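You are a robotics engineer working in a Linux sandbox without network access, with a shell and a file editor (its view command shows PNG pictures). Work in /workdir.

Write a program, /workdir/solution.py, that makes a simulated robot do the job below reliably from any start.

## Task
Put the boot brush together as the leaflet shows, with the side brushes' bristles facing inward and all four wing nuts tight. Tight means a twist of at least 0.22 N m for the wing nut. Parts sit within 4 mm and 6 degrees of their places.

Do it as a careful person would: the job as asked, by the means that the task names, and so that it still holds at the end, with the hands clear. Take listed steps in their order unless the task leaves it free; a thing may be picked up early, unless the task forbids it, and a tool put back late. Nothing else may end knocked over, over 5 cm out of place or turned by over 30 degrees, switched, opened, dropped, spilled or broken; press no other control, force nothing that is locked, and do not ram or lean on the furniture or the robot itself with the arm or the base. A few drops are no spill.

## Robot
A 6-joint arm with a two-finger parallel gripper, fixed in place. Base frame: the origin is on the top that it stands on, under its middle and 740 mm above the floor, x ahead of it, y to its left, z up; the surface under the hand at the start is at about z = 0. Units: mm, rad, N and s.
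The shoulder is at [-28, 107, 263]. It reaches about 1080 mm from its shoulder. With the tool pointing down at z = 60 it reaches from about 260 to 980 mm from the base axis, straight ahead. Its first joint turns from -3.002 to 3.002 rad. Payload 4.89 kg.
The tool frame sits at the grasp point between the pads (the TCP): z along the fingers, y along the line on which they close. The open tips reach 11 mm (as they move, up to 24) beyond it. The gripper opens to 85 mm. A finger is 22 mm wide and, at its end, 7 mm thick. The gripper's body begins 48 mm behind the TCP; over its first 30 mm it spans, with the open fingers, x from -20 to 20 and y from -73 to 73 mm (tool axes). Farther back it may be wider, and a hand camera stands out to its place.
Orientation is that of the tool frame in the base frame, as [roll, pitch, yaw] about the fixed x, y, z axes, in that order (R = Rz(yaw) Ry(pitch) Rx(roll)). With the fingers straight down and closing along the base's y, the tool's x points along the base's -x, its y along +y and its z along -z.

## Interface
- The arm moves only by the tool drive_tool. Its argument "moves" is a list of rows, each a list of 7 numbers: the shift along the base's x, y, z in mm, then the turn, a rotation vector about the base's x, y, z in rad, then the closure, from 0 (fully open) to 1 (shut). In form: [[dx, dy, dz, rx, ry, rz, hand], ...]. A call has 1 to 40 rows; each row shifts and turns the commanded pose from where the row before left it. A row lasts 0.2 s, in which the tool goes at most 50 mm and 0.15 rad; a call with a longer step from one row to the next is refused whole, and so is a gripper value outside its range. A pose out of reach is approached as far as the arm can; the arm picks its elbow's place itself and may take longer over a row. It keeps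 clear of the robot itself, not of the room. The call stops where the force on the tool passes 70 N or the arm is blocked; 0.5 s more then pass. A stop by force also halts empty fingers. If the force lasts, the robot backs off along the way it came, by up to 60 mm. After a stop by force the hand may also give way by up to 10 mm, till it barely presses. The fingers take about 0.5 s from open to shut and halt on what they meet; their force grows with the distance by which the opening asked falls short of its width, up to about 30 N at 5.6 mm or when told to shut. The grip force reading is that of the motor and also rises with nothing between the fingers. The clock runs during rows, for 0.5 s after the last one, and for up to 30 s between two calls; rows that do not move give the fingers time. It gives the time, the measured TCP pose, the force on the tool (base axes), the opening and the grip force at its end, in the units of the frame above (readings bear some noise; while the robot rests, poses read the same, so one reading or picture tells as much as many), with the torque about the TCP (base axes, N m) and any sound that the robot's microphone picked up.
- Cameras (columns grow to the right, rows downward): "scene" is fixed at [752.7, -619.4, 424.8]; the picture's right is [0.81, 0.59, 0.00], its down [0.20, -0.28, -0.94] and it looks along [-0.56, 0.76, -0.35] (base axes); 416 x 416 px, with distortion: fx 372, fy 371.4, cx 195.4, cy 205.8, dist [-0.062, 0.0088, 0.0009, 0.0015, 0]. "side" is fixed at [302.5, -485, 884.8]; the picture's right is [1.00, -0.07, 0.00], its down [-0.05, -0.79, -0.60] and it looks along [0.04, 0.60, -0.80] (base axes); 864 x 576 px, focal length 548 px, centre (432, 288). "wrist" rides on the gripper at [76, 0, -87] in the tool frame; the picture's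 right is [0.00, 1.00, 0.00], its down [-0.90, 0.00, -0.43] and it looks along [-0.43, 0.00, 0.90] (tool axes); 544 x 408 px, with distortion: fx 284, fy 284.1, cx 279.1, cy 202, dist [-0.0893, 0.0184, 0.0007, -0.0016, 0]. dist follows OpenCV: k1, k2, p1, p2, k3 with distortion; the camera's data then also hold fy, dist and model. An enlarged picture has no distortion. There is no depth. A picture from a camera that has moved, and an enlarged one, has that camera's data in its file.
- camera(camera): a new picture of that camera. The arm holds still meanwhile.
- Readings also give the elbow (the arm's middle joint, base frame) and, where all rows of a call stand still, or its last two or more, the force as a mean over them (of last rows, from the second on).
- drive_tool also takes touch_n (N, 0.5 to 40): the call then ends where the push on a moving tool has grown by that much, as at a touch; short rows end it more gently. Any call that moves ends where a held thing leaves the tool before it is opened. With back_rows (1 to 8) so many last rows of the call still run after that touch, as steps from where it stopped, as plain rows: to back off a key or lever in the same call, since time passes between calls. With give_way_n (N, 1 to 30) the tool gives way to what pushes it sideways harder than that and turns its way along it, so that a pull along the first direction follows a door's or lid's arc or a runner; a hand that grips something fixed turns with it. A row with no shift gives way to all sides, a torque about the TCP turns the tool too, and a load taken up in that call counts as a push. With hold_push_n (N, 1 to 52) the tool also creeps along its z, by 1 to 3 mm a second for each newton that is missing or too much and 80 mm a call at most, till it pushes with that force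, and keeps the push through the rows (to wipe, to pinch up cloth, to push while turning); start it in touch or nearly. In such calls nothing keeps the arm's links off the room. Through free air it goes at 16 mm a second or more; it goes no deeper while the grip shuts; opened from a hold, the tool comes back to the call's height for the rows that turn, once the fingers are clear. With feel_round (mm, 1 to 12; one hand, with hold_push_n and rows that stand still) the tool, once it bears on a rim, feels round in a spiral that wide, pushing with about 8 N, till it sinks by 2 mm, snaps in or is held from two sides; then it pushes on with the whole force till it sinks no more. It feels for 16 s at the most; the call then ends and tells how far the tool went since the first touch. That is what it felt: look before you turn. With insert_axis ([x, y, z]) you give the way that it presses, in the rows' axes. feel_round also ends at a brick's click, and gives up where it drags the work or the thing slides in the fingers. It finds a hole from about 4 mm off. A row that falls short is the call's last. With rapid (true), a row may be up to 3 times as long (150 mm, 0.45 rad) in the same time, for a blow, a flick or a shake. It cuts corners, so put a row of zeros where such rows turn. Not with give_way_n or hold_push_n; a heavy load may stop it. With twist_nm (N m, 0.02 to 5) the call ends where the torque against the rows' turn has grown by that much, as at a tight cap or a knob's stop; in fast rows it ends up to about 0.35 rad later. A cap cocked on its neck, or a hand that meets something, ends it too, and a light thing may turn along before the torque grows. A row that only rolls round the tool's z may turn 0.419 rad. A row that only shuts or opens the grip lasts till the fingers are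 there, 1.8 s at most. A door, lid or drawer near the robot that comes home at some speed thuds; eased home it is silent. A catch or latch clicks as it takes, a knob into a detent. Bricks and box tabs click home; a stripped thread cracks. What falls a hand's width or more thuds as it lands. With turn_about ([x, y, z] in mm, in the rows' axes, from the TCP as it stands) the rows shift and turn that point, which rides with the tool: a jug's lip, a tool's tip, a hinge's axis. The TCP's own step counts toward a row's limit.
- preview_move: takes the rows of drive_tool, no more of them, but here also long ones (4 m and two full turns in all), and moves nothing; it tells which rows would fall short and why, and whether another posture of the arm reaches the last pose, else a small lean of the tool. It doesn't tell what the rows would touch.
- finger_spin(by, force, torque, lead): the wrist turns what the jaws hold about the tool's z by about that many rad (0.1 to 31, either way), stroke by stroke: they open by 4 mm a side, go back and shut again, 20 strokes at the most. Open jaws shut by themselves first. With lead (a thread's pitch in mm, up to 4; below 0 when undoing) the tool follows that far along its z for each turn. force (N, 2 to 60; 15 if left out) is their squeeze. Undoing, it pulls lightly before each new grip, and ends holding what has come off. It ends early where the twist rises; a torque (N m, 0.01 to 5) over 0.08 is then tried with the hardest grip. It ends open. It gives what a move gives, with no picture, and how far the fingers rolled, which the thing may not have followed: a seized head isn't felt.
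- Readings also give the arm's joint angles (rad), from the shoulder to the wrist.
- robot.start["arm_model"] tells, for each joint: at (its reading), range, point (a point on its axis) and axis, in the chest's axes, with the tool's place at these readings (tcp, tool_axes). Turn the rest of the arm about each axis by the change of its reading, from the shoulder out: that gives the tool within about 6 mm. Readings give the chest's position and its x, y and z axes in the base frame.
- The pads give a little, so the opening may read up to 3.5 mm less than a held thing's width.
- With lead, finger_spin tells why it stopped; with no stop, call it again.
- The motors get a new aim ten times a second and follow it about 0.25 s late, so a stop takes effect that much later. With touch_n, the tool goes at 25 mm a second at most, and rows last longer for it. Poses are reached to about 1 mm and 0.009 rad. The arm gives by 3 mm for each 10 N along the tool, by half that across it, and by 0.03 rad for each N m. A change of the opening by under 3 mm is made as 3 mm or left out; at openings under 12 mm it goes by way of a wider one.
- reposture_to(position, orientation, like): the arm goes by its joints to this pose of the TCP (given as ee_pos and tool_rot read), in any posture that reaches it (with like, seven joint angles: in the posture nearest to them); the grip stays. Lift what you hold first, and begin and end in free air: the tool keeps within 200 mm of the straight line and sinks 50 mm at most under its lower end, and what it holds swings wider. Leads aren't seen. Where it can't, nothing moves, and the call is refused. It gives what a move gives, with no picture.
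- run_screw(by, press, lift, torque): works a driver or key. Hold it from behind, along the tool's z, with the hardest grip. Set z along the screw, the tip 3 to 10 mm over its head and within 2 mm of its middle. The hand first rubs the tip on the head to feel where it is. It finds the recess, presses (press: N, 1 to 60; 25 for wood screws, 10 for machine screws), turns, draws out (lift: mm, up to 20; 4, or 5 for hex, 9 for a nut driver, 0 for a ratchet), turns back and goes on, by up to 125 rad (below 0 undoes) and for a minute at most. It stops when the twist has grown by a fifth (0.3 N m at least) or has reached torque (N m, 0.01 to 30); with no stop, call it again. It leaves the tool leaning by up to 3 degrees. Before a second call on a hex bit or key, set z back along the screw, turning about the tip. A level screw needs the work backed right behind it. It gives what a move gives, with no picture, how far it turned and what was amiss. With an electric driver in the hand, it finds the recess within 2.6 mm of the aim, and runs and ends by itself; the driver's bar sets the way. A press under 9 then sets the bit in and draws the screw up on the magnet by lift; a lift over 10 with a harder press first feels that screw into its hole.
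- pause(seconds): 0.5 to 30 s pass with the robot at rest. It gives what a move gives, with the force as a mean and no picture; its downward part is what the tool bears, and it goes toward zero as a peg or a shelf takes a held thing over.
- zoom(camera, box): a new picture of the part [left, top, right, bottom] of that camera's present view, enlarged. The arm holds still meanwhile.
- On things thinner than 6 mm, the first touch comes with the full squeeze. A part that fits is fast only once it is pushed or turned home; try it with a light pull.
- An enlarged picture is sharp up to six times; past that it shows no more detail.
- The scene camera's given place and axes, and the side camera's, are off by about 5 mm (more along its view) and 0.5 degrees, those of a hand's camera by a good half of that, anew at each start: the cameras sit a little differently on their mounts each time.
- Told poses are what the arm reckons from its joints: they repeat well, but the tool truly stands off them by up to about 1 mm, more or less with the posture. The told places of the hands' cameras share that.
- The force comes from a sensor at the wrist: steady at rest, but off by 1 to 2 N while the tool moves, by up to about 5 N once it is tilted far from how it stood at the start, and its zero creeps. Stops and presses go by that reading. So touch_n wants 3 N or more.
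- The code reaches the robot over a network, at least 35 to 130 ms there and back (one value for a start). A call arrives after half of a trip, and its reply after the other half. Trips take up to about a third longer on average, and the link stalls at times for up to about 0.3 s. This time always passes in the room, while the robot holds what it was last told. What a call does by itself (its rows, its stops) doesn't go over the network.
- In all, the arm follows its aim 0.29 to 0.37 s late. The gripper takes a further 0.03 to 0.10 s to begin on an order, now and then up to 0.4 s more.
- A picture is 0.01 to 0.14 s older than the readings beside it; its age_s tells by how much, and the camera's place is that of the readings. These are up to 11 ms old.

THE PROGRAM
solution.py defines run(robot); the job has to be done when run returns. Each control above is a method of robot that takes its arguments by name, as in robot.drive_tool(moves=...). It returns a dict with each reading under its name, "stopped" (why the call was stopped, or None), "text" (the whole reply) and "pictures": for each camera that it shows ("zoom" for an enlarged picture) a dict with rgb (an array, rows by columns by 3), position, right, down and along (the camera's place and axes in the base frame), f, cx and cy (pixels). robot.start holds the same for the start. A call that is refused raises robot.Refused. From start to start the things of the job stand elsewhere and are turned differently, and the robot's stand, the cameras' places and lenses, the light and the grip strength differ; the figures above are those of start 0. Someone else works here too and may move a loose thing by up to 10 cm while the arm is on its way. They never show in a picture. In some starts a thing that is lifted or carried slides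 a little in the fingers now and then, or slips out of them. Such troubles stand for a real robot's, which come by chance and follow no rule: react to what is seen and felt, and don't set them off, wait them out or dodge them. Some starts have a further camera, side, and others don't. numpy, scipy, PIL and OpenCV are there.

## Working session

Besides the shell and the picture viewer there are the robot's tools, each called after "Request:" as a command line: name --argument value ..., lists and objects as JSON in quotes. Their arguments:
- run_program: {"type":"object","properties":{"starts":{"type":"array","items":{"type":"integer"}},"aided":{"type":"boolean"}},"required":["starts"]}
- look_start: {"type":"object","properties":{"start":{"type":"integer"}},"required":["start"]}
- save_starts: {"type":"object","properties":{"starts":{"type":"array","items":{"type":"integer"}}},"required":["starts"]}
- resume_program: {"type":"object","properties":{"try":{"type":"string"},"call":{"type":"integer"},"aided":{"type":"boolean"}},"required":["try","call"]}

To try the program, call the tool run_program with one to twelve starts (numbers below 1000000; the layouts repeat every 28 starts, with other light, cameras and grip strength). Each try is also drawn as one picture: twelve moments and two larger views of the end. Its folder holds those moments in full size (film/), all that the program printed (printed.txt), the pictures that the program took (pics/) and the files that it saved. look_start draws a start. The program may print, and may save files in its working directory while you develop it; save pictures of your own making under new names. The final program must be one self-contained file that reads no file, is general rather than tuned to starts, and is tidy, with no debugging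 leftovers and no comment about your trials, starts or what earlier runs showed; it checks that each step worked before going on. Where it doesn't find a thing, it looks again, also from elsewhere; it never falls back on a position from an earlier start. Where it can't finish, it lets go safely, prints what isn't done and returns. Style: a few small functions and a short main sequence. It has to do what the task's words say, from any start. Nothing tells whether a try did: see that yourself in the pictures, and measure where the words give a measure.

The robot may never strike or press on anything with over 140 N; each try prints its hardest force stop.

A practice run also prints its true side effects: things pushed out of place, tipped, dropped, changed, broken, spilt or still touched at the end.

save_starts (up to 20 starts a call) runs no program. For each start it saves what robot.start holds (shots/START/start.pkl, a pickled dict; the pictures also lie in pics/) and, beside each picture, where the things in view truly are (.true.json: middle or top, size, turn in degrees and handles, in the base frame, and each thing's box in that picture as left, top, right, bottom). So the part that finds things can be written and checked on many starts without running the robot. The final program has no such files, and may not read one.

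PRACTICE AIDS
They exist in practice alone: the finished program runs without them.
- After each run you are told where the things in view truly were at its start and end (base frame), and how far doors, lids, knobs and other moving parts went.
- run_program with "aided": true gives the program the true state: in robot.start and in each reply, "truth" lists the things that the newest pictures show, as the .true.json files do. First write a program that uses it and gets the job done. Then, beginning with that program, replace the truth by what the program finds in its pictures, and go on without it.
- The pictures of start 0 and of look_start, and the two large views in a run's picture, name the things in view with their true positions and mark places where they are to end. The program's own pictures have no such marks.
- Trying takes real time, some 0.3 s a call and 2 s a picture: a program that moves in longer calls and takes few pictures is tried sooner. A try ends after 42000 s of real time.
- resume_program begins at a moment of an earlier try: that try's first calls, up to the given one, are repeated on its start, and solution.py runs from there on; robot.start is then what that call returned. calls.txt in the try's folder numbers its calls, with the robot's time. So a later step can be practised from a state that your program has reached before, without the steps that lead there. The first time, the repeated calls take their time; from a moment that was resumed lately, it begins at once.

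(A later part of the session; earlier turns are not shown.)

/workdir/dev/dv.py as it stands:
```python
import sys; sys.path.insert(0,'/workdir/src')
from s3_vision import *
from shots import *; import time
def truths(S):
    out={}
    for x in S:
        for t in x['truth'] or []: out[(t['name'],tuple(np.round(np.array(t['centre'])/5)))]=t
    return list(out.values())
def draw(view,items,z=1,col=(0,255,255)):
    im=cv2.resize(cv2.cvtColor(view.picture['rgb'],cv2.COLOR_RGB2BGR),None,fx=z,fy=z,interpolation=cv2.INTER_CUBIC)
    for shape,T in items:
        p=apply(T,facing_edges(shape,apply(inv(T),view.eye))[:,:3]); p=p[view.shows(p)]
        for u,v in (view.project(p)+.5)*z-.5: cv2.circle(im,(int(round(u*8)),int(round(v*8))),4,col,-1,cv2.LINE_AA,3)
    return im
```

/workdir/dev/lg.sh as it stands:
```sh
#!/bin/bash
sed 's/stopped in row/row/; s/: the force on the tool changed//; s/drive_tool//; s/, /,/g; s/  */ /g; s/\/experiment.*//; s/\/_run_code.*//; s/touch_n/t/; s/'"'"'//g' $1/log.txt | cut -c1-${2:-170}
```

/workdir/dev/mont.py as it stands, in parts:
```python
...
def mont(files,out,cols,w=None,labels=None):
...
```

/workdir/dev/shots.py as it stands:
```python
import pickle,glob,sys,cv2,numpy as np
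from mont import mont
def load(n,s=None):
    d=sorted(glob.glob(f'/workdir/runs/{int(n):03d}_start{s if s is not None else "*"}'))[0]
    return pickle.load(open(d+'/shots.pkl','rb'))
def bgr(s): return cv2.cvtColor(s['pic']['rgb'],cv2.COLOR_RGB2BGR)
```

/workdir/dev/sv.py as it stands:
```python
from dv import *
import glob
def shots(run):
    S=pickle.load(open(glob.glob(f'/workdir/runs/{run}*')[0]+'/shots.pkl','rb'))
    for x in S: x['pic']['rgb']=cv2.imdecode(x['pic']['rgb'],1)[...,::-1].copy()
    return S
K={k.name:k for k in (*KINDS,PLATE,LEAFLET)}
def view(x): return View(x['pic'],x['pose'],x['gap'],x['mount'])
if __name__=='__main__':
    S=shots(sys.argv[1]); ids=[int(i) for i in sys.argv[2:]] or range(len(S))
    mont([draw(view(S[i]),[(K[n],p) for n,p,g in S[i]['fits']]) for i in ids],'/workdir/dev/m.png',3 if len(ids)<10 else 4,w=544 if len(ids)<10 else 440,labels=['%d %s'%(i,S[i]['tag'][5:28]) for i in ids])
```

View /workdir/dev/m.png

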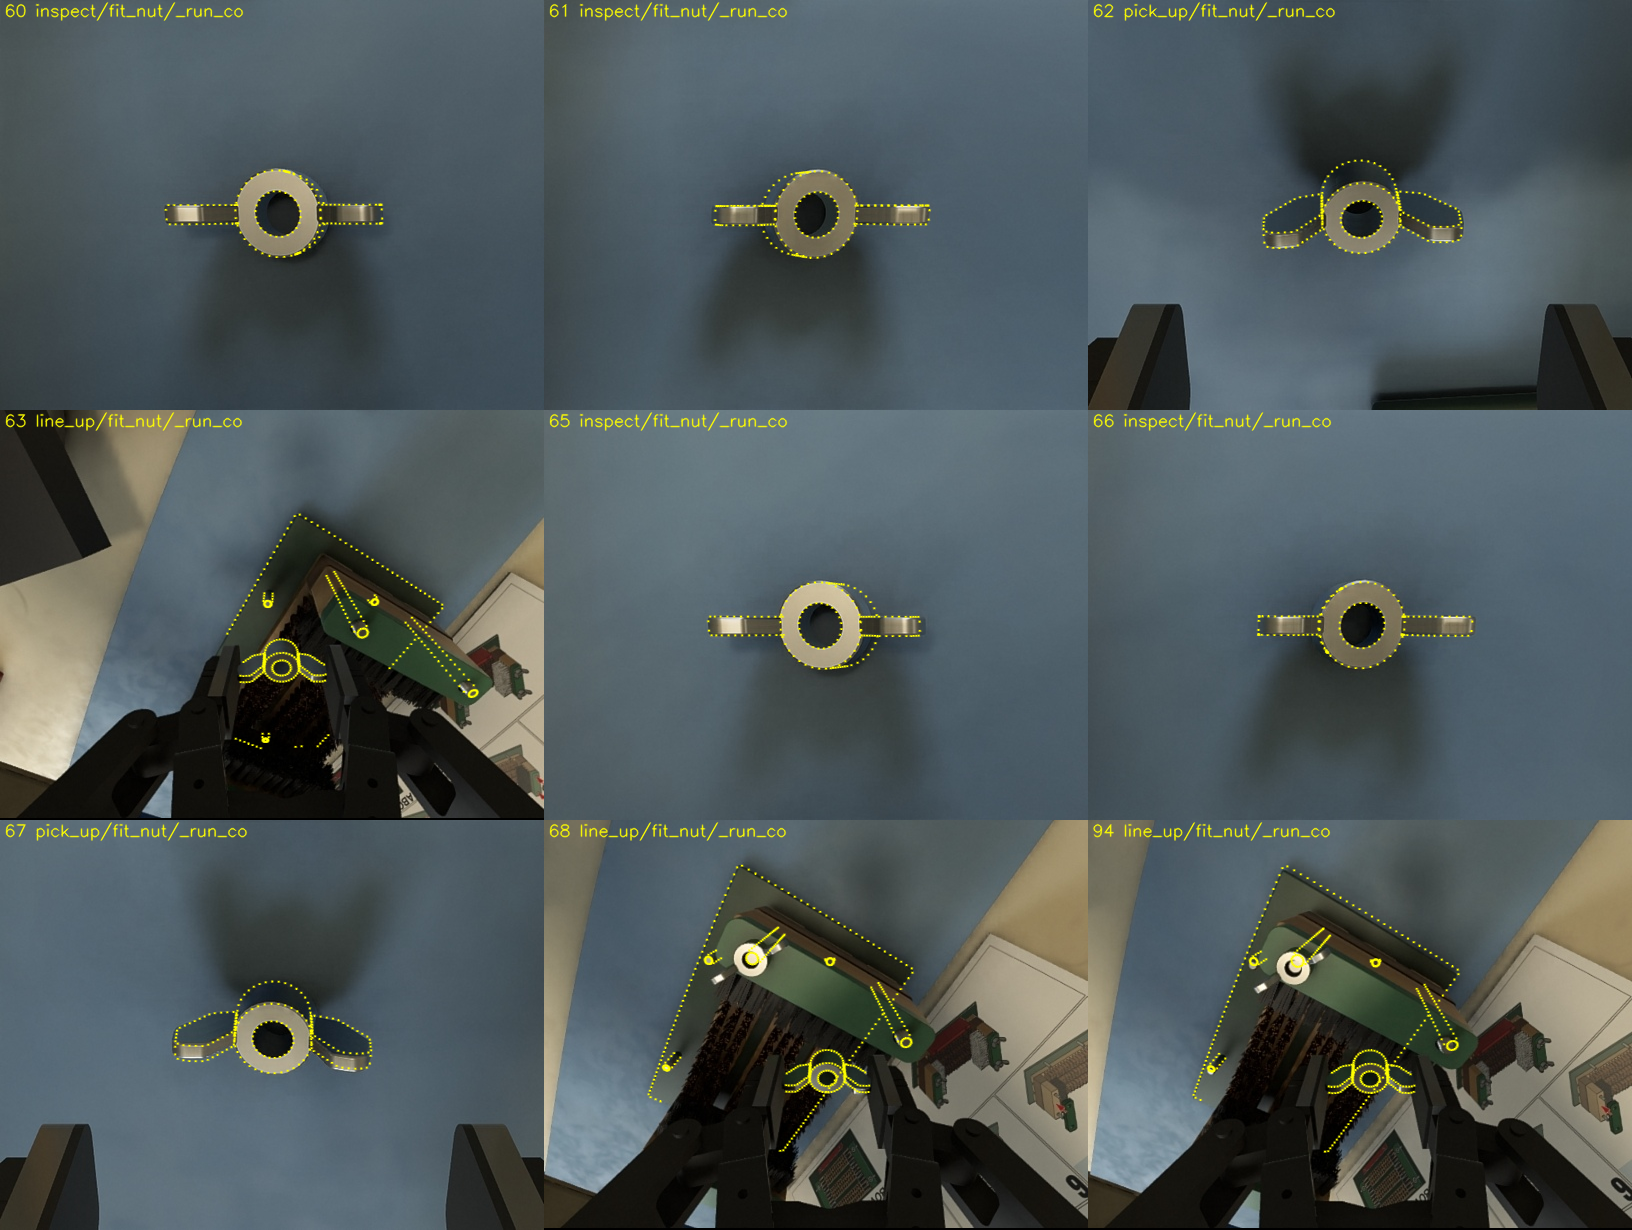

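```bash
cd /workdir; for s in 1 6 2; do echo == $s; dev/lg.sh runs/014_start$s 170 | grep -v "preview\|roll/tighten\|let_go\|free_hand$" | grep -B5 -A4 "left the tool;" | head -14; done; echo == 3; dev/lg.sh runs/014_start3 170 | grep -v "preview\|let_go\|free_hand$" | head -48
```

```text
== 1
 55.4 SURVEY mud (233,-140,-1|19|0) spac(-192,30,-2|89|1) side(-266,47,-1|98|0) spac(190,30,-1|90|0) side(291,81,-1|83|0) sole(0,-148,-2|0|2) top (384,93,-2|87|0) top (-3
 91.6 fit sole brush [15,16] q 0.92 d [ 0.6 -0.36 1.66 -1.98 -0.04 -0.03] [inspect,fit_bar]
 99.8 #52 reposture_to {} -> [398.6,-31.5,250.0] F [0.9,0.5,-0.2] M [-0.07,0.14,0.0] gap 85.2 flip/adopt/choose_plan/fit_bar
 104.0 fit sole brush [17] q 0.83 d [ 0.6 -0.28 0.03 0.1 0.06 -0.04] [pick_up,fit_bar]
 108.4 #59 {t: 5} -> [246.5,103.6,49.7] F [-0.1,-0.2,0.6] M [0.01,-0.02,0.02] gap 46.0 pick_up/fit_bar
 115.7 #64 {} -> row 8: the held thing left the tool; [329.6,187.9,185.8] F [-0.4,-0.4,0.4] M [0.03,-0.05,-0.01] gap 0.0 line_up/fit_bar
 115.7 SETBACK a move ended early (row 8: the held thing left the tool; the commanded pose is now the measured one) line_up/fit_bar
 140.2 #97 reposture_to {} -> [398.3,-31.7,250.1] F [-0.4,0.2,0.1] M [-0.05,-0.05,0.0] gap 6.0 flip/adopt/view_from_above/survey/survey
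 162.1 SURVEY spac(-191,30,-1|89|1) mud (233,-140,-1|19|0) side(291,81,-1|83|0) spac(190,30,-1|89|0) side(-266,47,-1|98|0) top (384,93,-2|87|0) top (-351,30,-1|89|1) wing
 199.3 fit sole brush [27,28] q 0.87 d [-0. -0.26 0.41 -1.54 -0.16 0.02] [inspect,fit_bar]
 205.4 fit sole brush [29] q 0.86 d [ 0.05 0.03 0.24 -0.02 -0.15 0.02] [pick_up,fit_bar]
== 6
 256.6 fit sole brush [36] q 0.80 d [-0.2 0.4 0.92 -0.03 0.11 0.16] [confirm,confirm]
 256.6 FITTED sole brush call 179 real 522
 262.5 fit sole brush [37,38] q 0.79 d [-0.43 -0.51 -0.24 -0.49 -0.33 0.05] [inspect,fit_bar]
 272.9 fit sole brush [39] q 0.78 d [ 0.48 -0.02 0.07 0.01 0.21 -0.13] [pick_up,fit_bar]
 278.1 #193 {t: 5} -> [162.0,-338.2,43.9] F [0.4,1.6,0.5] M [-0.22,0.04,-0.01] gap 45.9 pick_up/fit_bar
 292.0 #199 {} -> row 40: the held thing left the tool; [308.0,-151.0,181.4] F [0.8,0.1,-0.9] M [0.0,0.11,0.0] gap 0.0 line_up/fit_bar
 292.0 SETBACK a move ended early (row 40: the held thing left the tool; the commanded pose is now the measured one) line_up/fit_bar
 319.7 SURVEY side(-286,30,0|-89|1) mud (323,-156,0|178|0) spac(-191,31,0|90|1) spac(190,30,0|90|0) side(273,121,0|83|6) top (358,63,0|80|0) top (-350,30,0|90|0) wing(-24
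 319.7 SETBACK no sole brush can be taken fit_bar
 378.3 SURVEY side(-286,30,0|-89|1) mud (323,-156,0|178|0) spac(-191,30,0|90|1) spac(190,30,0|90|0) side(273,121,0|83|6) top (358,63,0|80|0) top (-350,30,0|89|0) wing(-24
 378.3 SETBACK no sole brush can be taken fit_bar
== 2
 File "solution.py",line 574,in travel
 self.arm.run(path)
 ~~~~~~~~~~~~^^^^^^
 File "solution.py",line 475,in run
 raise Setback(f"a move ended early ({self.stopped or out of reach})")
<run_path>.Setback: a move ended early (row 8: the held thing left the tool; the commanded pose is now the measured one)

== 3
 26.3 fit plate [1,2,3,4,5] q 0.75 d [ 1.59 -2.4 0.01 0.01 0.03 -0.29] [calibrate,_run_code]
 49.2 SURVEY side(286,30,0|89|1) mud (270,-89,1|0|0) spac(190,30,0|90|0) side(-286,29,0|-89|1) spac(-191,29,-1|90|2) top (-350,29,0|90|0) top (350,31,0|90|0) sole(253,-23
 84.6 fit sole brush [15,16] q 0.88 d [ 0.07 0.43 -0.32 3.97 0.43 -0.44] [inspect,fit_bar]
 92.5 #52 reposture_to {} -> [398.8,-31.3,249.7] F [0.4,0.0,-0.2] M [0.02,0.08,0.01] gap 85.2 flip/adopt/choose_plan/fit_bar
 96.3 fit sole brush [17] q 0.82 d [ 0.67 0.31 0.08 -0.06 -0.24 0. ] [pick_up,fit_bar]
 100.3 #59 {t: 5} -> [245.3,104.0,49.9] F [0.5,0.5,0.1] M [-0.06,0.09,-0.01] gap 45.9 pick_up/fit_bar
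 106.0 fit sole brush [18] q 0.91 d [ 0.31 0.12 0.05 0.01 -0.32 0. ] [measure_hold,line_up]
 106.0 fit plate [18] q 0.81 d [ 0.32 0.16 -0.02 0. 0. -0.04] [measure_plate,line_up]
 110.6 #69 {t: 12} -> [360.4,219.5,62.5] F [0.1,0.1,-0.9] M [-0.04,0.01,0.02] gap 30.1 slide_on/fit_bar
 112.0 #70 {t: 10} -> row 3 [360.5,219.4,57.7] F [-0.2,0.6,1.5] M [-0.16,-0.15,0.02] gap 30.1 slide_on/fit_bar
 116.0 fit sole brush [19] q 0.86 d [-0.3 -0.37 1.06 0.02 -0.16 -0.07] [confirm,confirm]
 116.0 FITTED sole brush call 74 real 321
 126.7 fit sole brush [20,21] q 0.90 d [ 0.17 -0.1 0.48 -0.67 0.04 -0.11] [inspect,fit_bar]
 131.9 fit sole brush [22] q 0.73 d [-0.09 -0.13 -0.03 0.07 0.06 -0.15] [pick_up,fit_bar]
 135.9 #87 {t: 5} -> [19.1,310.2,51.1] F [0.2,0.6,-0.5] M [-0.09,0.06,0.0] gap 46.5 pick_up/fit_bar
 138.8 SETBACK the fingers missed the sole brush pick_up/fit_bar
 165.3 #123 reposture_to {} -> [398.3,-31.5,250.3] F [0.2,0.2,-0.3] M [-0.03,0.07,0.01] gap 5.9 flip/adopt/view_from_above/survey/survey
 184.7 SURVEY side(285,31,0|90|1) spac(190,30,0|90|0) spac(-191,29,-1|90|1) mud (270,-89,0|0|0) side(-287,29,0|-89|2) top (349,31,0|89|0) top (-351,29,0|89|1) sole(253,-2
 220.0 fit sole brush [32,33] q 0.89 d [ 0.19 -0.07 -0.43 0.15 0.31 -0.34] [inspect,fit_bar]
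 225.4 fit sole brush [34] q 0.84 d [ 0.19 0.22 0.14 -0.05 -0.14 0.05] [pick_up,fit_bar]
 229.4 #157 {t: 5} -> [98.7,240.6,52.5] F [1.9,0.1,0.3] M [0.04,0.25,-0.06] gap 45.9 pick_up/fit_bar
 236.8 fit sole brush [35] q 0.82 d [ 0.35 0.4 0.07 -0.01 -0.35 0.22] [measure_hold,line_up]
 236.8 fit plate [35] q 0.80 d [-0.53 0.58 -0.02 0. 0. 0.05] [measure_plate,line_up]
 246.1 #174 {t: 12} -> [373.9,275.0,161.3] F [1.8,0.1,-1.0] M [0.05,0.22,-0.04] gap 30.1 slide_on/fit_bar
 252.0 #175 {t: 10} -> row 27 [374.0,274.4,67.4] F [1.6,-0.5,-0.9] M [0.09,0.18,-0.03] gap 30.1 slide_on/fit_bar
 253.2 #176 {t: 20} -> row 4 [374.2,274.7,64.1] F [4.5,0.5,-1.8] M [-0.03,0.36,-0.21] gap 30.1 slide_on/fit_bar
 253.2 SETBACK the sole brush sticks on its studs slide_on/fit_bar
 298.2 SURVEY side(286,30,0|90|1) mud (270,-90,0|0|0) spac(190,30,0|90|0) side(-286,29,0|-89|1) spac(-191,29,-1|89|2) top (-350,29,0|89|1) top (350,30,0|89|0) sole(253,-2
 331.1 fit sole brush [45,46] q 0.89 d [ 0.29 -0.2 0.26 -0.5 0.44 -0.28] [inspect,fit_bar]
 336.5 fit sole brush [47] q 0.85 d [-0.05 0.27 0.08 -0.08 -0.01 0.02] [pick_up,fit_bar]
 340.5 #225 {t: 5} -> [96.8,241.6,53.3] F [1.6,0.2,0.0] M [0.03,0.22,-0.05] gap 46.5 pick_up/fit_bar
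 347.5 fit sole brush [48] q 0.83 d [-0.65 0.07 0.09 0.01 -0.51 0.01] [measure_hold,line_up]
 347.5 fit plate [48] q 0.76 d [-0.64 1.99 -0.01 -0. -0. 0.32] [measure_plate,line_up]
 355.2 #240 {t: 12} -> row 3 [375.0,276.6,168.1] F [1.4,0.3,-1.2] M [0.0,0.19,-0.06] gap 30.1 slide_on/fit_bar
 359.0 #244 {t: 12} -> [375.8,276.1,162.8] F [2.1,-0.3,1.2] M [0.13,0.33,-0.03] gap 30.1 slide_on/fit_bar
 360.9 #245 {t: 10} -> row 7 [375.5,276.2,145.4] F [1.5,0.0,0.9] M [-0.08,0.06,0.0] gap 30.1 slide_on/fit_bar
 362.2 #246 {t: 20} -> row 4 [375.5,276.1,143.1] F [1.4,2.2,-8.6] M [-0.01,0.09,0.03] gap 30.1 slide_on/fit_bar
 362.2 SETBACK the sole brush sticks on its studs slide_on/fit_bar
 403.9 SURVEY mud (270,-94,0|0|0) spac(191,27,0|89|0) side(287,26,0|89|0) spac(-190,28,-1|89|2) side(-285,28,0|-90|1) top (-349,29,0|89|1) sole(252,-234,-2|58|3) top (351
 438.6 fit sole brush [58,59] q 0.90 d [-0.03 -0.31 -0.72 -1.48 -0.17 -0.37] [inspect,fit_bar]
 443.9 fit sole brush [60] q 0.85 d [-0.36 -0.09 0.32 0.01 0.23 -0.03] [pick_up,fit_bar]
 448.6 #296 {t: 5} -> [96.6,244.0,52.6] F [1.6,0.3,-0.3] M [-0.02,0.18,-0.06] gap 46.5 pick_up/fit_bar
 460.3 fit sole brush [61] q 0.79 d [-0.63 0.05 0.02 -0.02 0.26 0.03] [measure_hold,line_up]
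 460.3 fit plate [61] q 0.71 d [-0.16 -1.87 0.01 0. 0. 0.16] [measure_plate,line_up]
 468.0 #312 {t: 12} -> [373.3,275.9,161.2] F [-0.7,-0.1,-0.4] M [-0.07,-0.11,-0.04] gap 30.1 slide_on/fit_bar
 473.5 #313 {t: 10} -> row 25 [373.4,276.0,71.0] F [-1.4,1.2,-0.8] M [-0.06,-0.08,-0.05] gap 30.1 slide_on/fit_bar
 474.8 #314 {t: 20} -> row 4 [374.5,276.3,67.5] F [1.0,-1.1,-1.7] M [0.13,-0.01,-0.02] gap 30.1 slide_on/fit_bar
 474.8 SETBACK the sole brush sticks on its studs slide_on/fit_bar
```

```bash
cd /workdir/dev; ls ../runs/014_start3 ../runs/014_start3/film; python3 sv.py 014_start3 22 34 35 47 48 61; sed -n '170,180p' ../runs/014_start3/calls.txt | cut -c1-260
```

```text
../runs/014_start3:
calls.txt
film
film.png
log.txt
pics
printed.txt
shots.pkl
solution.py
state1.pkl

../runs/014_start3/film:
00_0s.png
01_26s.png
02_49s.png
03_92s.png
04_125s.png
05_147s.png
06_185s.png
07_238s.png
08_296s.png
09_361s.png
10_460s.png
11_523s.png
170 242.2 s drive_tool
171 243.1 s drive_tool
172 243.9 s drive_tool
173 244.8 s drive_tool
174 246.1 s drive_tool
175 252.0 s drive_tool
176 253.2 s drive_tool
177 260.1 s drive_tool
178 260.1 s preview_move
179 263.4 s drive_tool
180 266.4 s drive_tool
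```

View /workdir/dev/m.png

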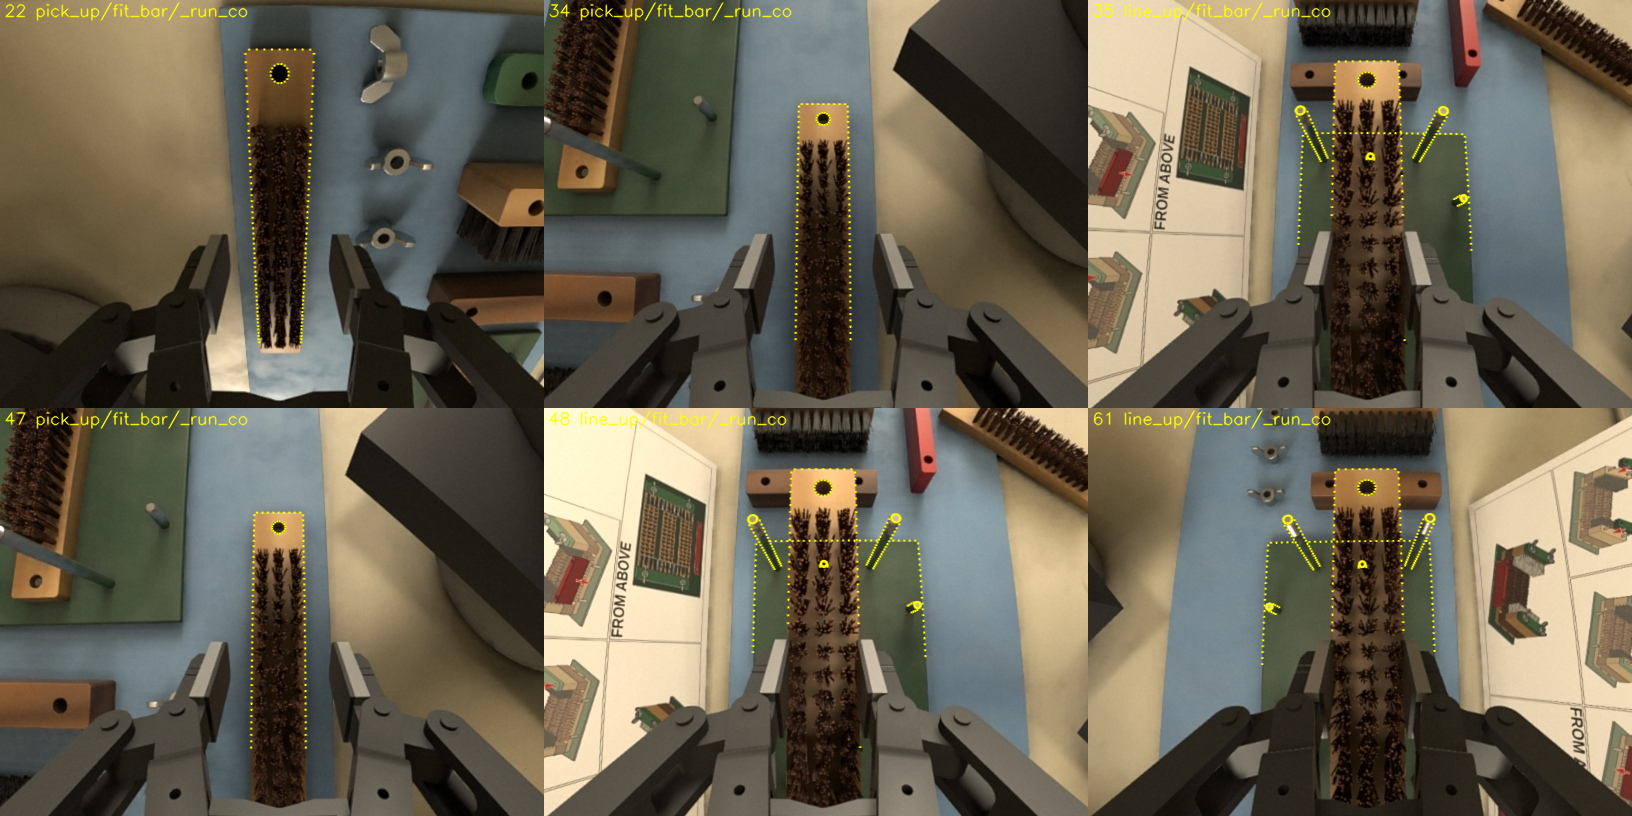

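```bash
cd /workdir; for s in 4 9 16 24; do echo == $s; dev/lg.sh runs/014_start$s 165 | grep -v "preview\|roll/tighten\|let_go\|free_hand$\|start_thread\|reposture\|fit plate\|File\|\^\|~" | awk '/FITTED top/{c++} c>=2' | head -24; done
```

```text
== 4
 584.2 FITTED top bar call 421 real 966
 589.8 fit wing nut [72,73] q 0.71 d [-0.51 0.83 -0.26 0.17 0.44 -1.1 ] [inspect,fit_nut]
 600.2 #432 {t: 3.5} -> row 15 [129.5,309.2,43.3] F [-0.1,0.8,0.2] M [-0.11,-0.03,0.0] gap 24.0 level_wings/stand_up/fit_nut
 609.5 fit wing nut [74,75] q 0.36 d [ 0.82 2.38 -0.13 -0.71 1.69 2.46] [inspect,stand_up]
 609.5 SETBACK the wing nut is no longer where it was inspect/stand_up/fit_nut
 636.3 SURVEY mud (291,-261,-9|10|0) wing(-324,-86,9|-150|89) wing(-191,-87,11|123|95) wing(-345,138,1|-174|93) wing(-246,-90,0|0|3)
 656.5 fit wing nut [85,86] q 0.74 d [ 2.21 0.57 0.28 0.87 -4.79 -0.97] [inspect,fit_nut]
 666.0 #480 {t: 3.5} -> row 15 [130.4,303.8,43.4] F [0.2,0.6,0.2] M [-0.04,0.0,0.0] gap 24.0 level_wings/stand_up/fit_nut
 675.2 fit wing nut [87,88] q 0.75 d [-0.05 -0.06 0.06 -0.01 -0.17 0.46] [inspect,stand_up]
 701.5 fit wing nut [89] q 0.75 d [ 0.06 0.35 0.22 -0.07 0.08 -0.47] [pick_up,stand_up]
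 705.8 #504 {t: 5} -> [112.6,300.9,36.6] F [-1.1,1.6,-0.8] M [-0.18,-0.22,-0.12] gap 56.8 pick_up/stand_up/fit_nut
 711.5 SETBACK the fingers missed the wing nut pick_up/stand_up/fit_nut
 764.3 SURVEY mud (291,-261,-9|10|0) wing(-324,-87,9|-155|90) wing(-246,-90,-1|0|3) wing(-345,138,0|-176|95) wing(-201,-68,8|24|92)
 783.1 fit wing nut [99,100] q 0.26 d [ 0.49 -1.46 -0.01 -2.55 -2.55 -0.53] [inspect,fit_nut]
 783.1 SETBACK the wing nut is no longer where it was inspect/fit_nut
 812.3 SURVEY mud (291,-261,-9|10|0) wing(-324,-86,9|-152|90) wing(-246,-91,0|0|3) wing(-345,138,1|-175|93)
 832.0 fit wing nut [110,111] q 0.80 d [ 0.66 0.2 0.04 1.5 -2.43 -0.04] [inspect,fit_nut]
 851.4 fit wing nut [112] q 0.74 d [ 0.2 -0.09 0.04 0.32 0.23 -0.06] [pick_up,fit_nut]
 855.6 #614 {t: 5} -> [91.6,338.8,39.2] F [-0.5,1.0,0.3] M [-0.11,-0.08,-0.03] gap 57.3 pick_up/fit_nut
 864.8 fit wing nut [113] q 0.75 d [-0.34 -0.48 0. -0.02 0.54 -0.03] [measure_hold,line_up]
1007.5 fit wing nut [114] q 0.76 d [-0.07 -0.61 -0.16 0.03 0.35 0.59] [confirm,confirm]
1007.5 FITTED wing nut call 719 real 1685
1012.9 fit wing nut [115,116] q 0.74 d [ 1.5 0.03 0.58 1.56 -3.32 0.61] [inspect,fit_nut]
1037.7 #733 {t: 3.5} -> row 15 [181.4,569.5,35.8] F [-0.3,0.0,0.7] M [0.01,-0.04,-0.03] gap 24.0 level_wings/stand_up/fit_nut
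== 9
 477.9 FITTED top bar call 348 real 810
 484.1 fit wing nut [60,61] q 0.75 d [ -0.39 3.05 0.51 0.13 2.66 -16.16] [inspect,fit_nut]
 497.1 #360 {t: 3.5} -> row 14 [129.6,331.1,44.0] F [0.5,-0.3,0.1] M [0.09,0.06,0.02] gap 24.0 level_wings/stand_up/fit_nut
 506.2 fit wing nut [62,63] q 0.31 d [ 0.17 -2.1 0.38 1.89 -1.36 -8.82] [inspect,stand_up]
 506.2 SETBACK the wing nut is no longer where it was inspect/stand_up/fit_nut
 551.8 SURVEY mud (269,-89,0|0|0) wing(-357,-89,-1|0|4) wing(-246,-89,0|0|2) wing(-301,-89,-1|0|3) wing(-217,-74,9|89|93)
 570.7 fit wing nut [73,74] q 0.71 d [ 0.51 -1.07 -0.34 -3.26 -1.64 3.78] [inspect,fit_nut]
 581.5 #434 {t: 3.5} -> row 13 [124.7,328.5,43.8] F [0.1,-0.3,1.1] M [0.03,0.02,0.01] gap 24.0 level_wings/stand_up/fit_nut
 595.1 fit wing nut [75,76] q 0.69 d [ 5.1 4.08 0.11 0.53 -2.31 -24.66] [inspect,stand_up]
 595.1 SETBACK the lying wing nut cannot be taken stand_up/fit_nut
 598.3 SETBACK there is no clear way travel/adopt/view_from_above/survey/survey
 598.3 Traceback (most recent call last):
 step(bench,shape,seats)
 stand_up(bench,nut)
 raise Setback("the lying wing nut cannot be taken")
<run_path>.Setback: the lying wing nut cannot be taken

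During handling of the above exception,another exception occurred:

Traceback (most recent call last):
== 16
 514.2 FITTED top bar call 348 real 868
 520.7 fit wing nut [60,61] q 0.69 d [ 0.44 -1.09 -0.03 -6.25 -1.38 0.22] [inspect,fit_nut]
 529.0 fit wing nut [62] q 0.59 d [-0.05 0.21 -0.26 1.18 -0.15 -1.65] [pick_up,fit_nut]
 533.4 #361 {t: 5} -> [131.5,302.0,37.6] F [0.4,0.5,0.7] M [-0.06,0.06,0.01] gap 57.0 pick_up/fit_nut
 546.0 fit wing nut [63] q 0.64 d [-0.33 0.37 0.18 0.27 -0.22 -0.95] [measure_hold,line_up]
 657.2 SURVEY mud (266,-313,-9|142|0) wing(-191,-93,0|-2|0) wing(-244,-90,0|0|2) wing(-271,-87,10|-62|92) wing(-300,-220,2|22|90)
 677.2 fit wing nut [73,74] q 0.70 d [-0.04 0.35 -0.02 0.51 1.02 0.02] [inspect,fit_nut]
 697.6 fit wing nut [75] q 0.75 d [-0.46 -0.11 -0.23 -0.06 0.03 -0.04] [pick_up,fit_nut]
 702.1 #497 {t: 5} -> [127.3,299.0,39.2] F [-0.1,1.2,0.4] M [-0.17,0.0,0.0] gap 57.3 pick_up/fit_nut
 710.7 fit wing nut [76] q 0.68 d [-0.47 -0.45 0.16 0.01 0.04 0.27] [measure_hold,line_up]
 846.6 fit wing nut [77] q 0.71 d [-0.26 -0.49 0.19 -0.06 0.14 1.82] [confirm,confirm]
 846.6 FITTED wing nut call 592 real 1539
 854.1 fit wing nut [78,79] q 0.71 d [-0.45 -1.2 -0.26 -5.92 1.69 0.49] [inspect,fit_nut]
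 862.4 fit wing nut [80] q 0.60 d [-0.3 0.16 -0.48 1.18 0.07 -1.71] [pick_up,fit_nut]
 867.8 #606 {t: 5} -> [92.4,340.9,38.1] F [-0.3,0.7,-0.1] M [-0.09,-0.03,0.03] gap 57.3 pick_up/fit_nut
 876.1 fit wing nut [81] q 0.58 d [-0.2 0.64 -0.25 0.2 -0.36 -0.64] [measure_hold,line_up]
 954.9 SURVEY mud (265,-313,-9|142|0) wing(-300,-218,1|12|89) wing(-271,-86,7|-72|89)
 975.8 fit wing nut [91,92] q 0.67 d [-1.76 0.09 0.01 -0.32 0.64 4.57] [inspect,fit_nut]
 988.4 #698 {t: 3.5} -> [72.5,360.3,43.3] F [-0.2,0.8,1.9] M [-0.11,-0.06,0.01] gap 23.7 level_wings/stand_up/fit_nut
 998.0 fit wing nut [93,94] q 0.69 d [ 0.33 -0.34 -0.1 -0.41 -0.16 0.32] [inspect,stand_up]
1004.9 fit wing nut [95] q 0.70 d [ 0.38 -0.09 0.16 0.38 0.55 -0.31] [pick_up,stand_up]
1010.1 #714 {t: 5} -> [56.4,368.9,38.0] F [0.5,2.9,1.3] M [-0.3,0.15,-0.21] gap 56.3 pick_up/stand_up/fit_nut
1013.8 SETBACK the fingers missed the wing nut pick_up/stand_up/fit_nut
1049.1 SURVEY mud (265,-313,-9|142|0) wing(-299,-216,15|2|88)
== 24
 453.8 FITTED top bar call 345 real 804
 459.8 fit wing nut [60,61] q 0.76 d [ 1.37 2.75 0.51 1.03 0.54 -16.43] [inspect,fit_nut]
 463.7 fit wing nut [62,63] q 0.69 d [-0.26 0.11 -0.11 0.16 -0.46 -0.05] [inspect,stand_up]
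 485.2 fit wing nut [64] q 0.74 d [-0.15 -0.08 -0.3 0.04 -0.16 -0.24] [pick_up,stand_up]
 490.3 #369 {t: 5} -> [177.8,251.6,33.7] F [-0.4,0.1,1.1] M [-0.05,0.04,-0.01] gap 56.7 pick_up/stand_up/fit_nut
 492.3 SETBACK the fingers missed the wing nut pick_up/stand_up/fit_nut
 542.3 SURVEY mud (270,-92,0|0|0) wing(-300,-90,0|0|1) wing(-160,-58,0|161|1) wing(-376,-131,4|-135|81) wing(-340,-213,6|-7|90)
 561.0 fit wing nut [74,75] q 0.66 d [-0.01 1.07 -0.37 4.92 -0.17 0.57] [inspect,fit_nut]
 565.2 fit wing nut [76,77] q 0.72 d [ 0.39 -0.53 -0.31 -1.01 -1.15 0.55] [inspect,fit_nut]
 573.0 fit wing nut [78] q 0.72 d [ 0.2 -0.27 -0.03 0.32 0.54 -0.44] [pick_up,fit_nut]
 578.9 #435 {t: 5} -> [88.9,342.8,38.5] F [0.8,-0.1,0.8] M [0.01,0.12,0.01] gap 56.7 pick_up/fit_nut
 589.6 fit wing nut [79] q 0.72 d [ 0.15 -0.36 -0.02 0.07 -0.44 -0.25] [measure_hold,line_up]
 709.4 fit wing nut [80] q 0.68 d [-0.42 -0.2 -0.91 -0.1 0.15 0.84] [confirm,confirm]
 709.4 FITTED wing nut call 519 real 1283
 714.3 fit wing nut [81,82] q 0.62 d [ 0.34 0.07 0.2 0.29 -0.37 -0. ] [inspect,fit_nut]
 721.0 fit wing nut [83,84] q 0.71 d [-4.06 0.03 -2.13 -2.46 9.77 7.16] [inspect,fit_nut]
 732.0 #536 {t: 3.5} -> row 15 [6.4,368.0,43.3] F [0.3,0.3,1.2] M [-0.03,0.02,0.02] gap 23.9 level_wings/stand_up/fit_nut
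 741.2 fit wing nut [85,86] q 0.21 d [ -5.34 0.58 1.63 -11.52 -1.1 15.22] [inspect,stand_up]
 741.2 SETBACK the wing nut is no longer where it was inspect/stand_up/fit_nut
 767.4 SURVEY mud (270,-92,0|0|0) wing(-342,-214,1|-177|92) wing(-160,-58,0|161|2) wing(-372,-135,9|-124|83)
 785.6 fit wing nut [96,97] q 0.75 d [ 0.08 -0.04 -1.08 -0.76 0.45 0.13] [inspect,fit_nut]
 792.0 fit wing nut [98,99] q 0.66 d [ 2.3 1.15 1.42 -4.61 5.44 -31.27] [inspect,fit_nut]
 803.0 #591 {t: 3.5} -> row 13 [2.3,364.0,43.2] F [0.5,0.1,1.4] M [-0.02,0.07,0.03] gap 23.9 level_wings/stand_up/fit_nut
 812.1 fit wing nut [100,101] q 0.20 d [-2.19 -0.22 0.48 9.8 2.89 -6.87] [inspect,stand_up]
```

```bash
cd /workdir/dev; cat > sv2.py <<'E'
from sv import *
ims=[];labs=[]
for a in sys.argv[1:]:
    run,ids=a.split(':'); S=shots(run)
    for i in map(int,ids.split(',')):
        ims.append(draw(view(S[i]),[(K[n],p) for n,p,g in S[i]['fits']])); labs.append('%s %d %s'%(run[4:],i,S[i]['tag'][:18]))
mont(ims,'/workdir/dev/m.png',3 if len(ims)<10 else 4,w=544 if len(ims)<10 else 410,labels=labs)
E
sed -i "s#glob.glob(f'/workdir/runs/{run}\*')\[0\]#sorted(glob.glob(f'/workdir/runs/{run}*'),key=len)[0]#" sv.py
python3 sv2.py 014_start4:72,74,85,87,89,99 014_start9:60,62 014_start16:91,93,95 014_start24:60,62,64,83,85
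```

```text
(no output)
```

View /workdir/dev/m.png

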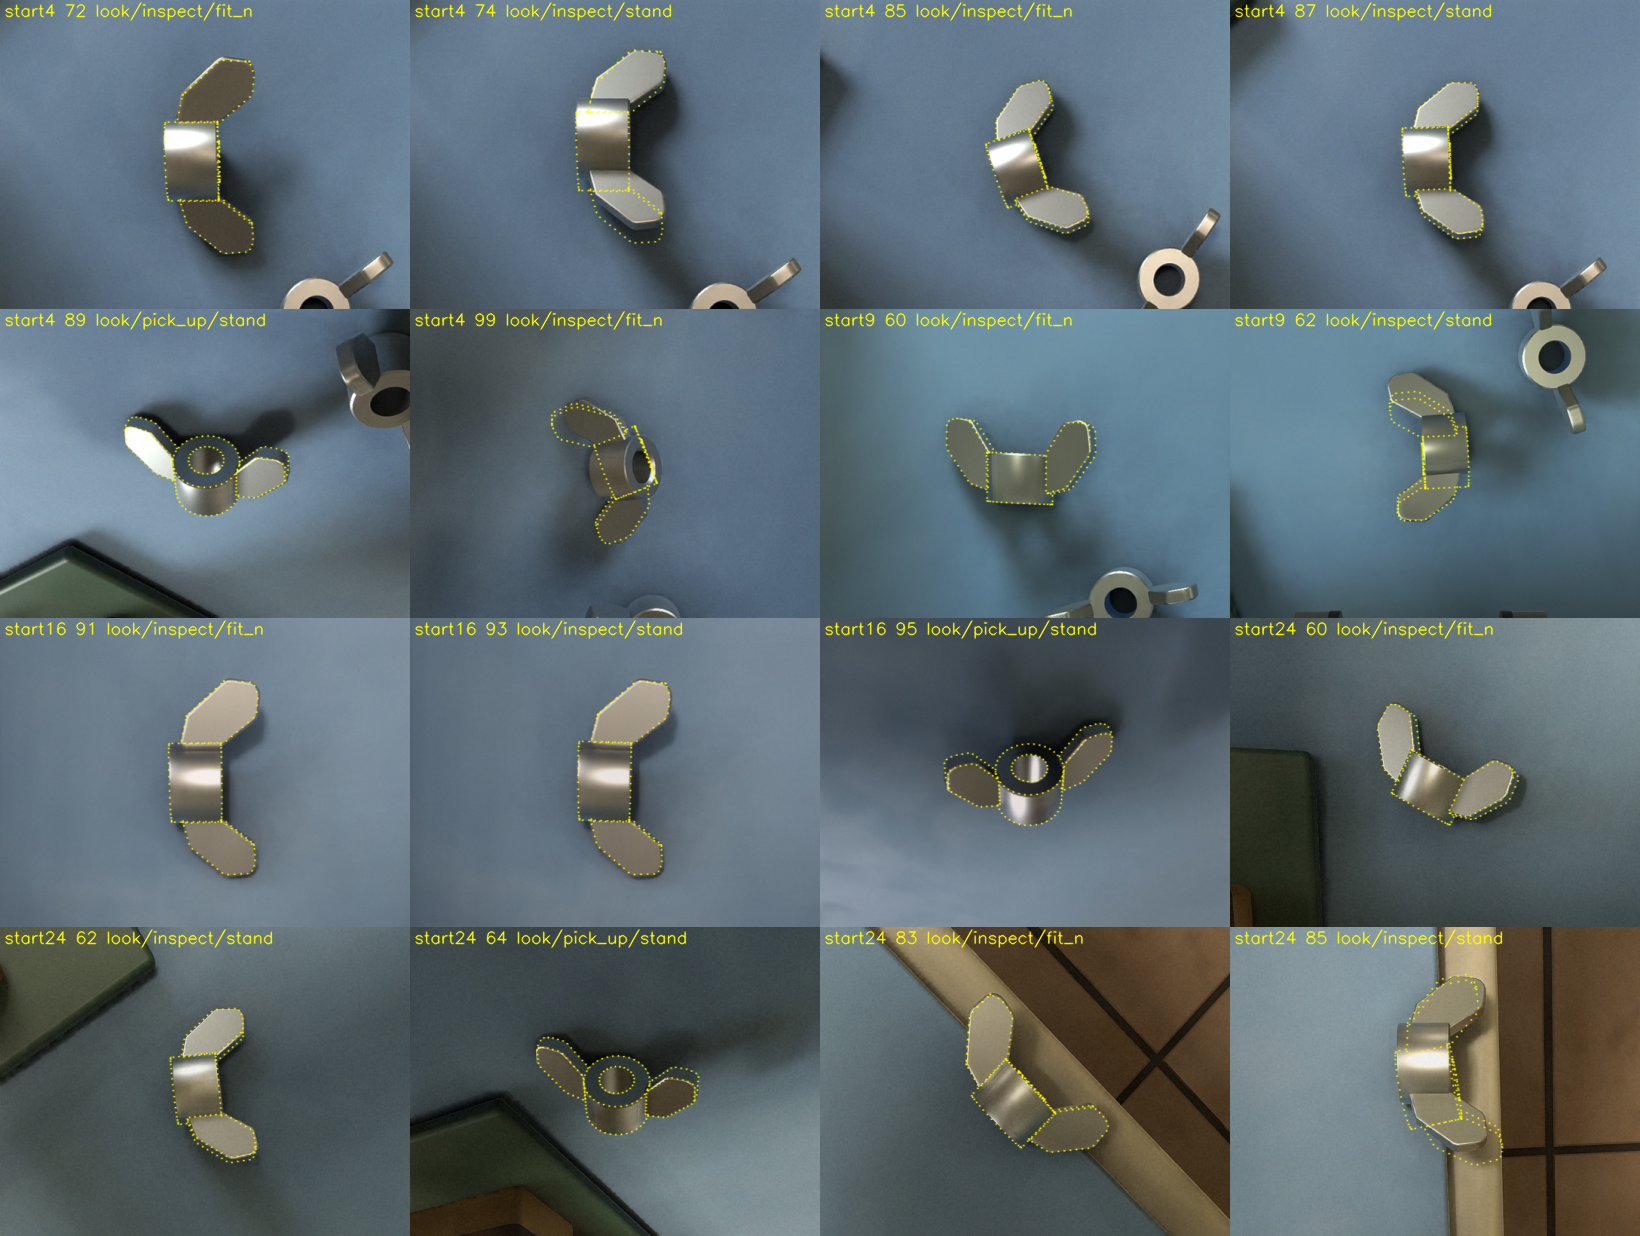

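```bash
cd /workdir; cp -r src dev/src_v1; cat dev/dv.py dev/tru.py | head -60; ls shots | tr '\n' ' '; ls shots/5; python3 - <<'E'
import json,glob
for s in sorted(map(int,__import__('os').listdir('shots'))):
    T={}
    for f in glob.glob(f'shots/{s}/**/*.true.json',recursive=True):
        d=json.load(open(f)); d=d if isinstance(d,list) else d.get('things',d)
        for t in d: T[(t['name'],tuple(round(v/5) for v in t['centre']))]=t
    print(s,[ (tuple(round(v) for v in t['centre'])) for k,t in T.items() if k[0]=='wing nut'])
E
```

```text
import sys; sys.path.insert(0,'/workdir/src')
from s3_vision import *
from shots import *; import time
def truths(S):
    out={}
    for x in S:
        for t in x['truth'] or []: out[(t['name'],tuple(np.round(np.array(t['centre'])/5)))]=t
    return list(out.values())
def draw(view,items,z=1,col=(0,255,255)):
    im=cv2.resize(cv2.cvtColor(view.picture['rgb'],cv2.COLOR_RGB2BGR),None,fx=z,fy=z,interpolation=cv2.INTER_CUBIC)
    for shape,T in items:
        p=apply(T,facing_edges(shape,apply(inv(T),view.eye))[:,:3]); p=p[view.shows(p)]
        for u,v in (view.project(p)+.5)*z-.5: cv2.circle(im,(int(round(u*8)),int(round(v*8))),4,col,-1,cv2.LINE_AA,3)
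    return im
import json,glob,pickle,numpy as np
def things(s):
    out={}
    for f in glob.glob(f'/workdir/shots/{s}/pics/*.true.json'):
        for t in json.load(open(f))['things']:
            out[(t['name'],tuple(t['centre']))]=t
    return list(out.values())
if __name__=='__main__':
  for s in range(28):
    T=things(s)
    d=pickle.load(open(f'/workdir/shots/{s}/start.pkl','rb'))
    ps=[t for t in T if 'plate' in t['name']]
    if not ps: print('start',s,[t['name'] for t in T]); continue
    p=ps[0]
    a=np.radians(p['yaw']); R=np.array([[np.cos(a),np.sin(a)],[-np.sin(a),np.cos(a)]])
    print('start',s,p['name'],p['centre'],p['size'],p['yaw'],'ee',d['ee_pos'],list(d['pictures']),len(T))
    for t in sorted(T,key=lambda t:t['name']):
        if t is p: continue
        q=R@(np.array(t['centre'][:2])-p['centre'][:2])
        if s in (2,3,4,5): print('   ',t['name'],q.round(),t['centre'][2],t['size'],(t['yaw']-p['yaw']+180)%360-180,t['tilt'],t['foot_top_z'])
0 1 10 11 12 13 14 15 16 17 18 19 2 20 21 22 23 24 25 26 27 3 4 5 6 7 8 9 pics
start.pkl
0 [(14, 417, 19), (53, 378, 19), (92, 339, 19), (131, 300, 19)]
1 [(52, 374, 18), (-63, 315, 8), (92, 339, 19), (131, 300, 19)]
2 [(-21, 453, 19), (-4, 413, 18), (57, 375, 19), (95, 336, 19)]
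3 [(2, 408, 18), (53, 378, 19), (92, 339, 19), (131, 300, 19)]
4 [(33, 389, 18), (178, 562, 8), (92, 339, 19), (122, 305, 18)]
5 [(269, 276, 18), (118, 227, 9), (279, 323, 10), (245, 109, 18)]
6 [(290, 306, 18), (319, 246, 18), (281, 176, 18), (305, 120, 19)]
7 [(-1, 430, 18), (50, 398, 18), (92, 339, 19), (153, 299, 18)]
8 [(32, 430, 18), (-68, 296, 9), (100, 350, 18), (163, 310, 18)]
9 [(14, 417, 19), (53, 378, 19), (92, 339, 19), (131, 322, 18)]
10 [(22, 427, 18), (54, 363, 18), (92, 339, 19), (131, 300, 19)]
11 [(-62, 316, 8), (42, 419, 18), (92, 339, 19), (131, 301, 19)]
12 [(-67, 323, 9), (26, 387, 18), (92, 339, 19), (148, 288, 18)]
13 [(305, 285, 19), (305, 230, 19), (307, 162, 18), (305, 120, 19)]
14 [(27, 414, 8), (88, 343, 19), (119, 283, 18), (166, 265, 19)]
15 [(-5, 397, 18), (53, 378, 19), (92, 339, 19), (129, 275, 18)]
16 [(65, 363, 18), (-45, 277, 9), (92, 339, 19), (131, 301, 19)]
17 [(160, 293, 18), (84, 168, 9), (224, 248, 18), (285, 147, 18)]
18 [(321, 262, 18), (305, 230, 19), (305, 175, 19), (305, 120, 19)]
19 [(14, 417, 19), (53, 378, 19), (92, 339, 19), (131, 300, 19)]
20 [(-50, 283, 9), (14, 432, 18), (92, 339, 19), (131, 301, 19)]
21 [(14, 417, 19), (53, 378, 19), (92, 339, 19), (117, 293, 18)]
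22 [(6, 258, 9), (-30, 358, 8), (41, 376, 18), (166, 265, 19)]
23 [(29, 419, 18), (53, 378, 19), (93, 356, 18), (131, 300, 19)]
24 [(-21, 291, 8), (88, 343, 19), (-2, 372, 18), (185, 257, 18)]
25 [(50, 382, 19), (173, 391, 18), (93, 342, 18), (166, 265, 19)]
26 [(26, 381, 18), (-52, 299, 8), (92, 339, 19), (131, 300, 19)]
27 [(-6, 430, 18), (30, 384, 18), (79, 344, 18), (131, 300, 19)]
```

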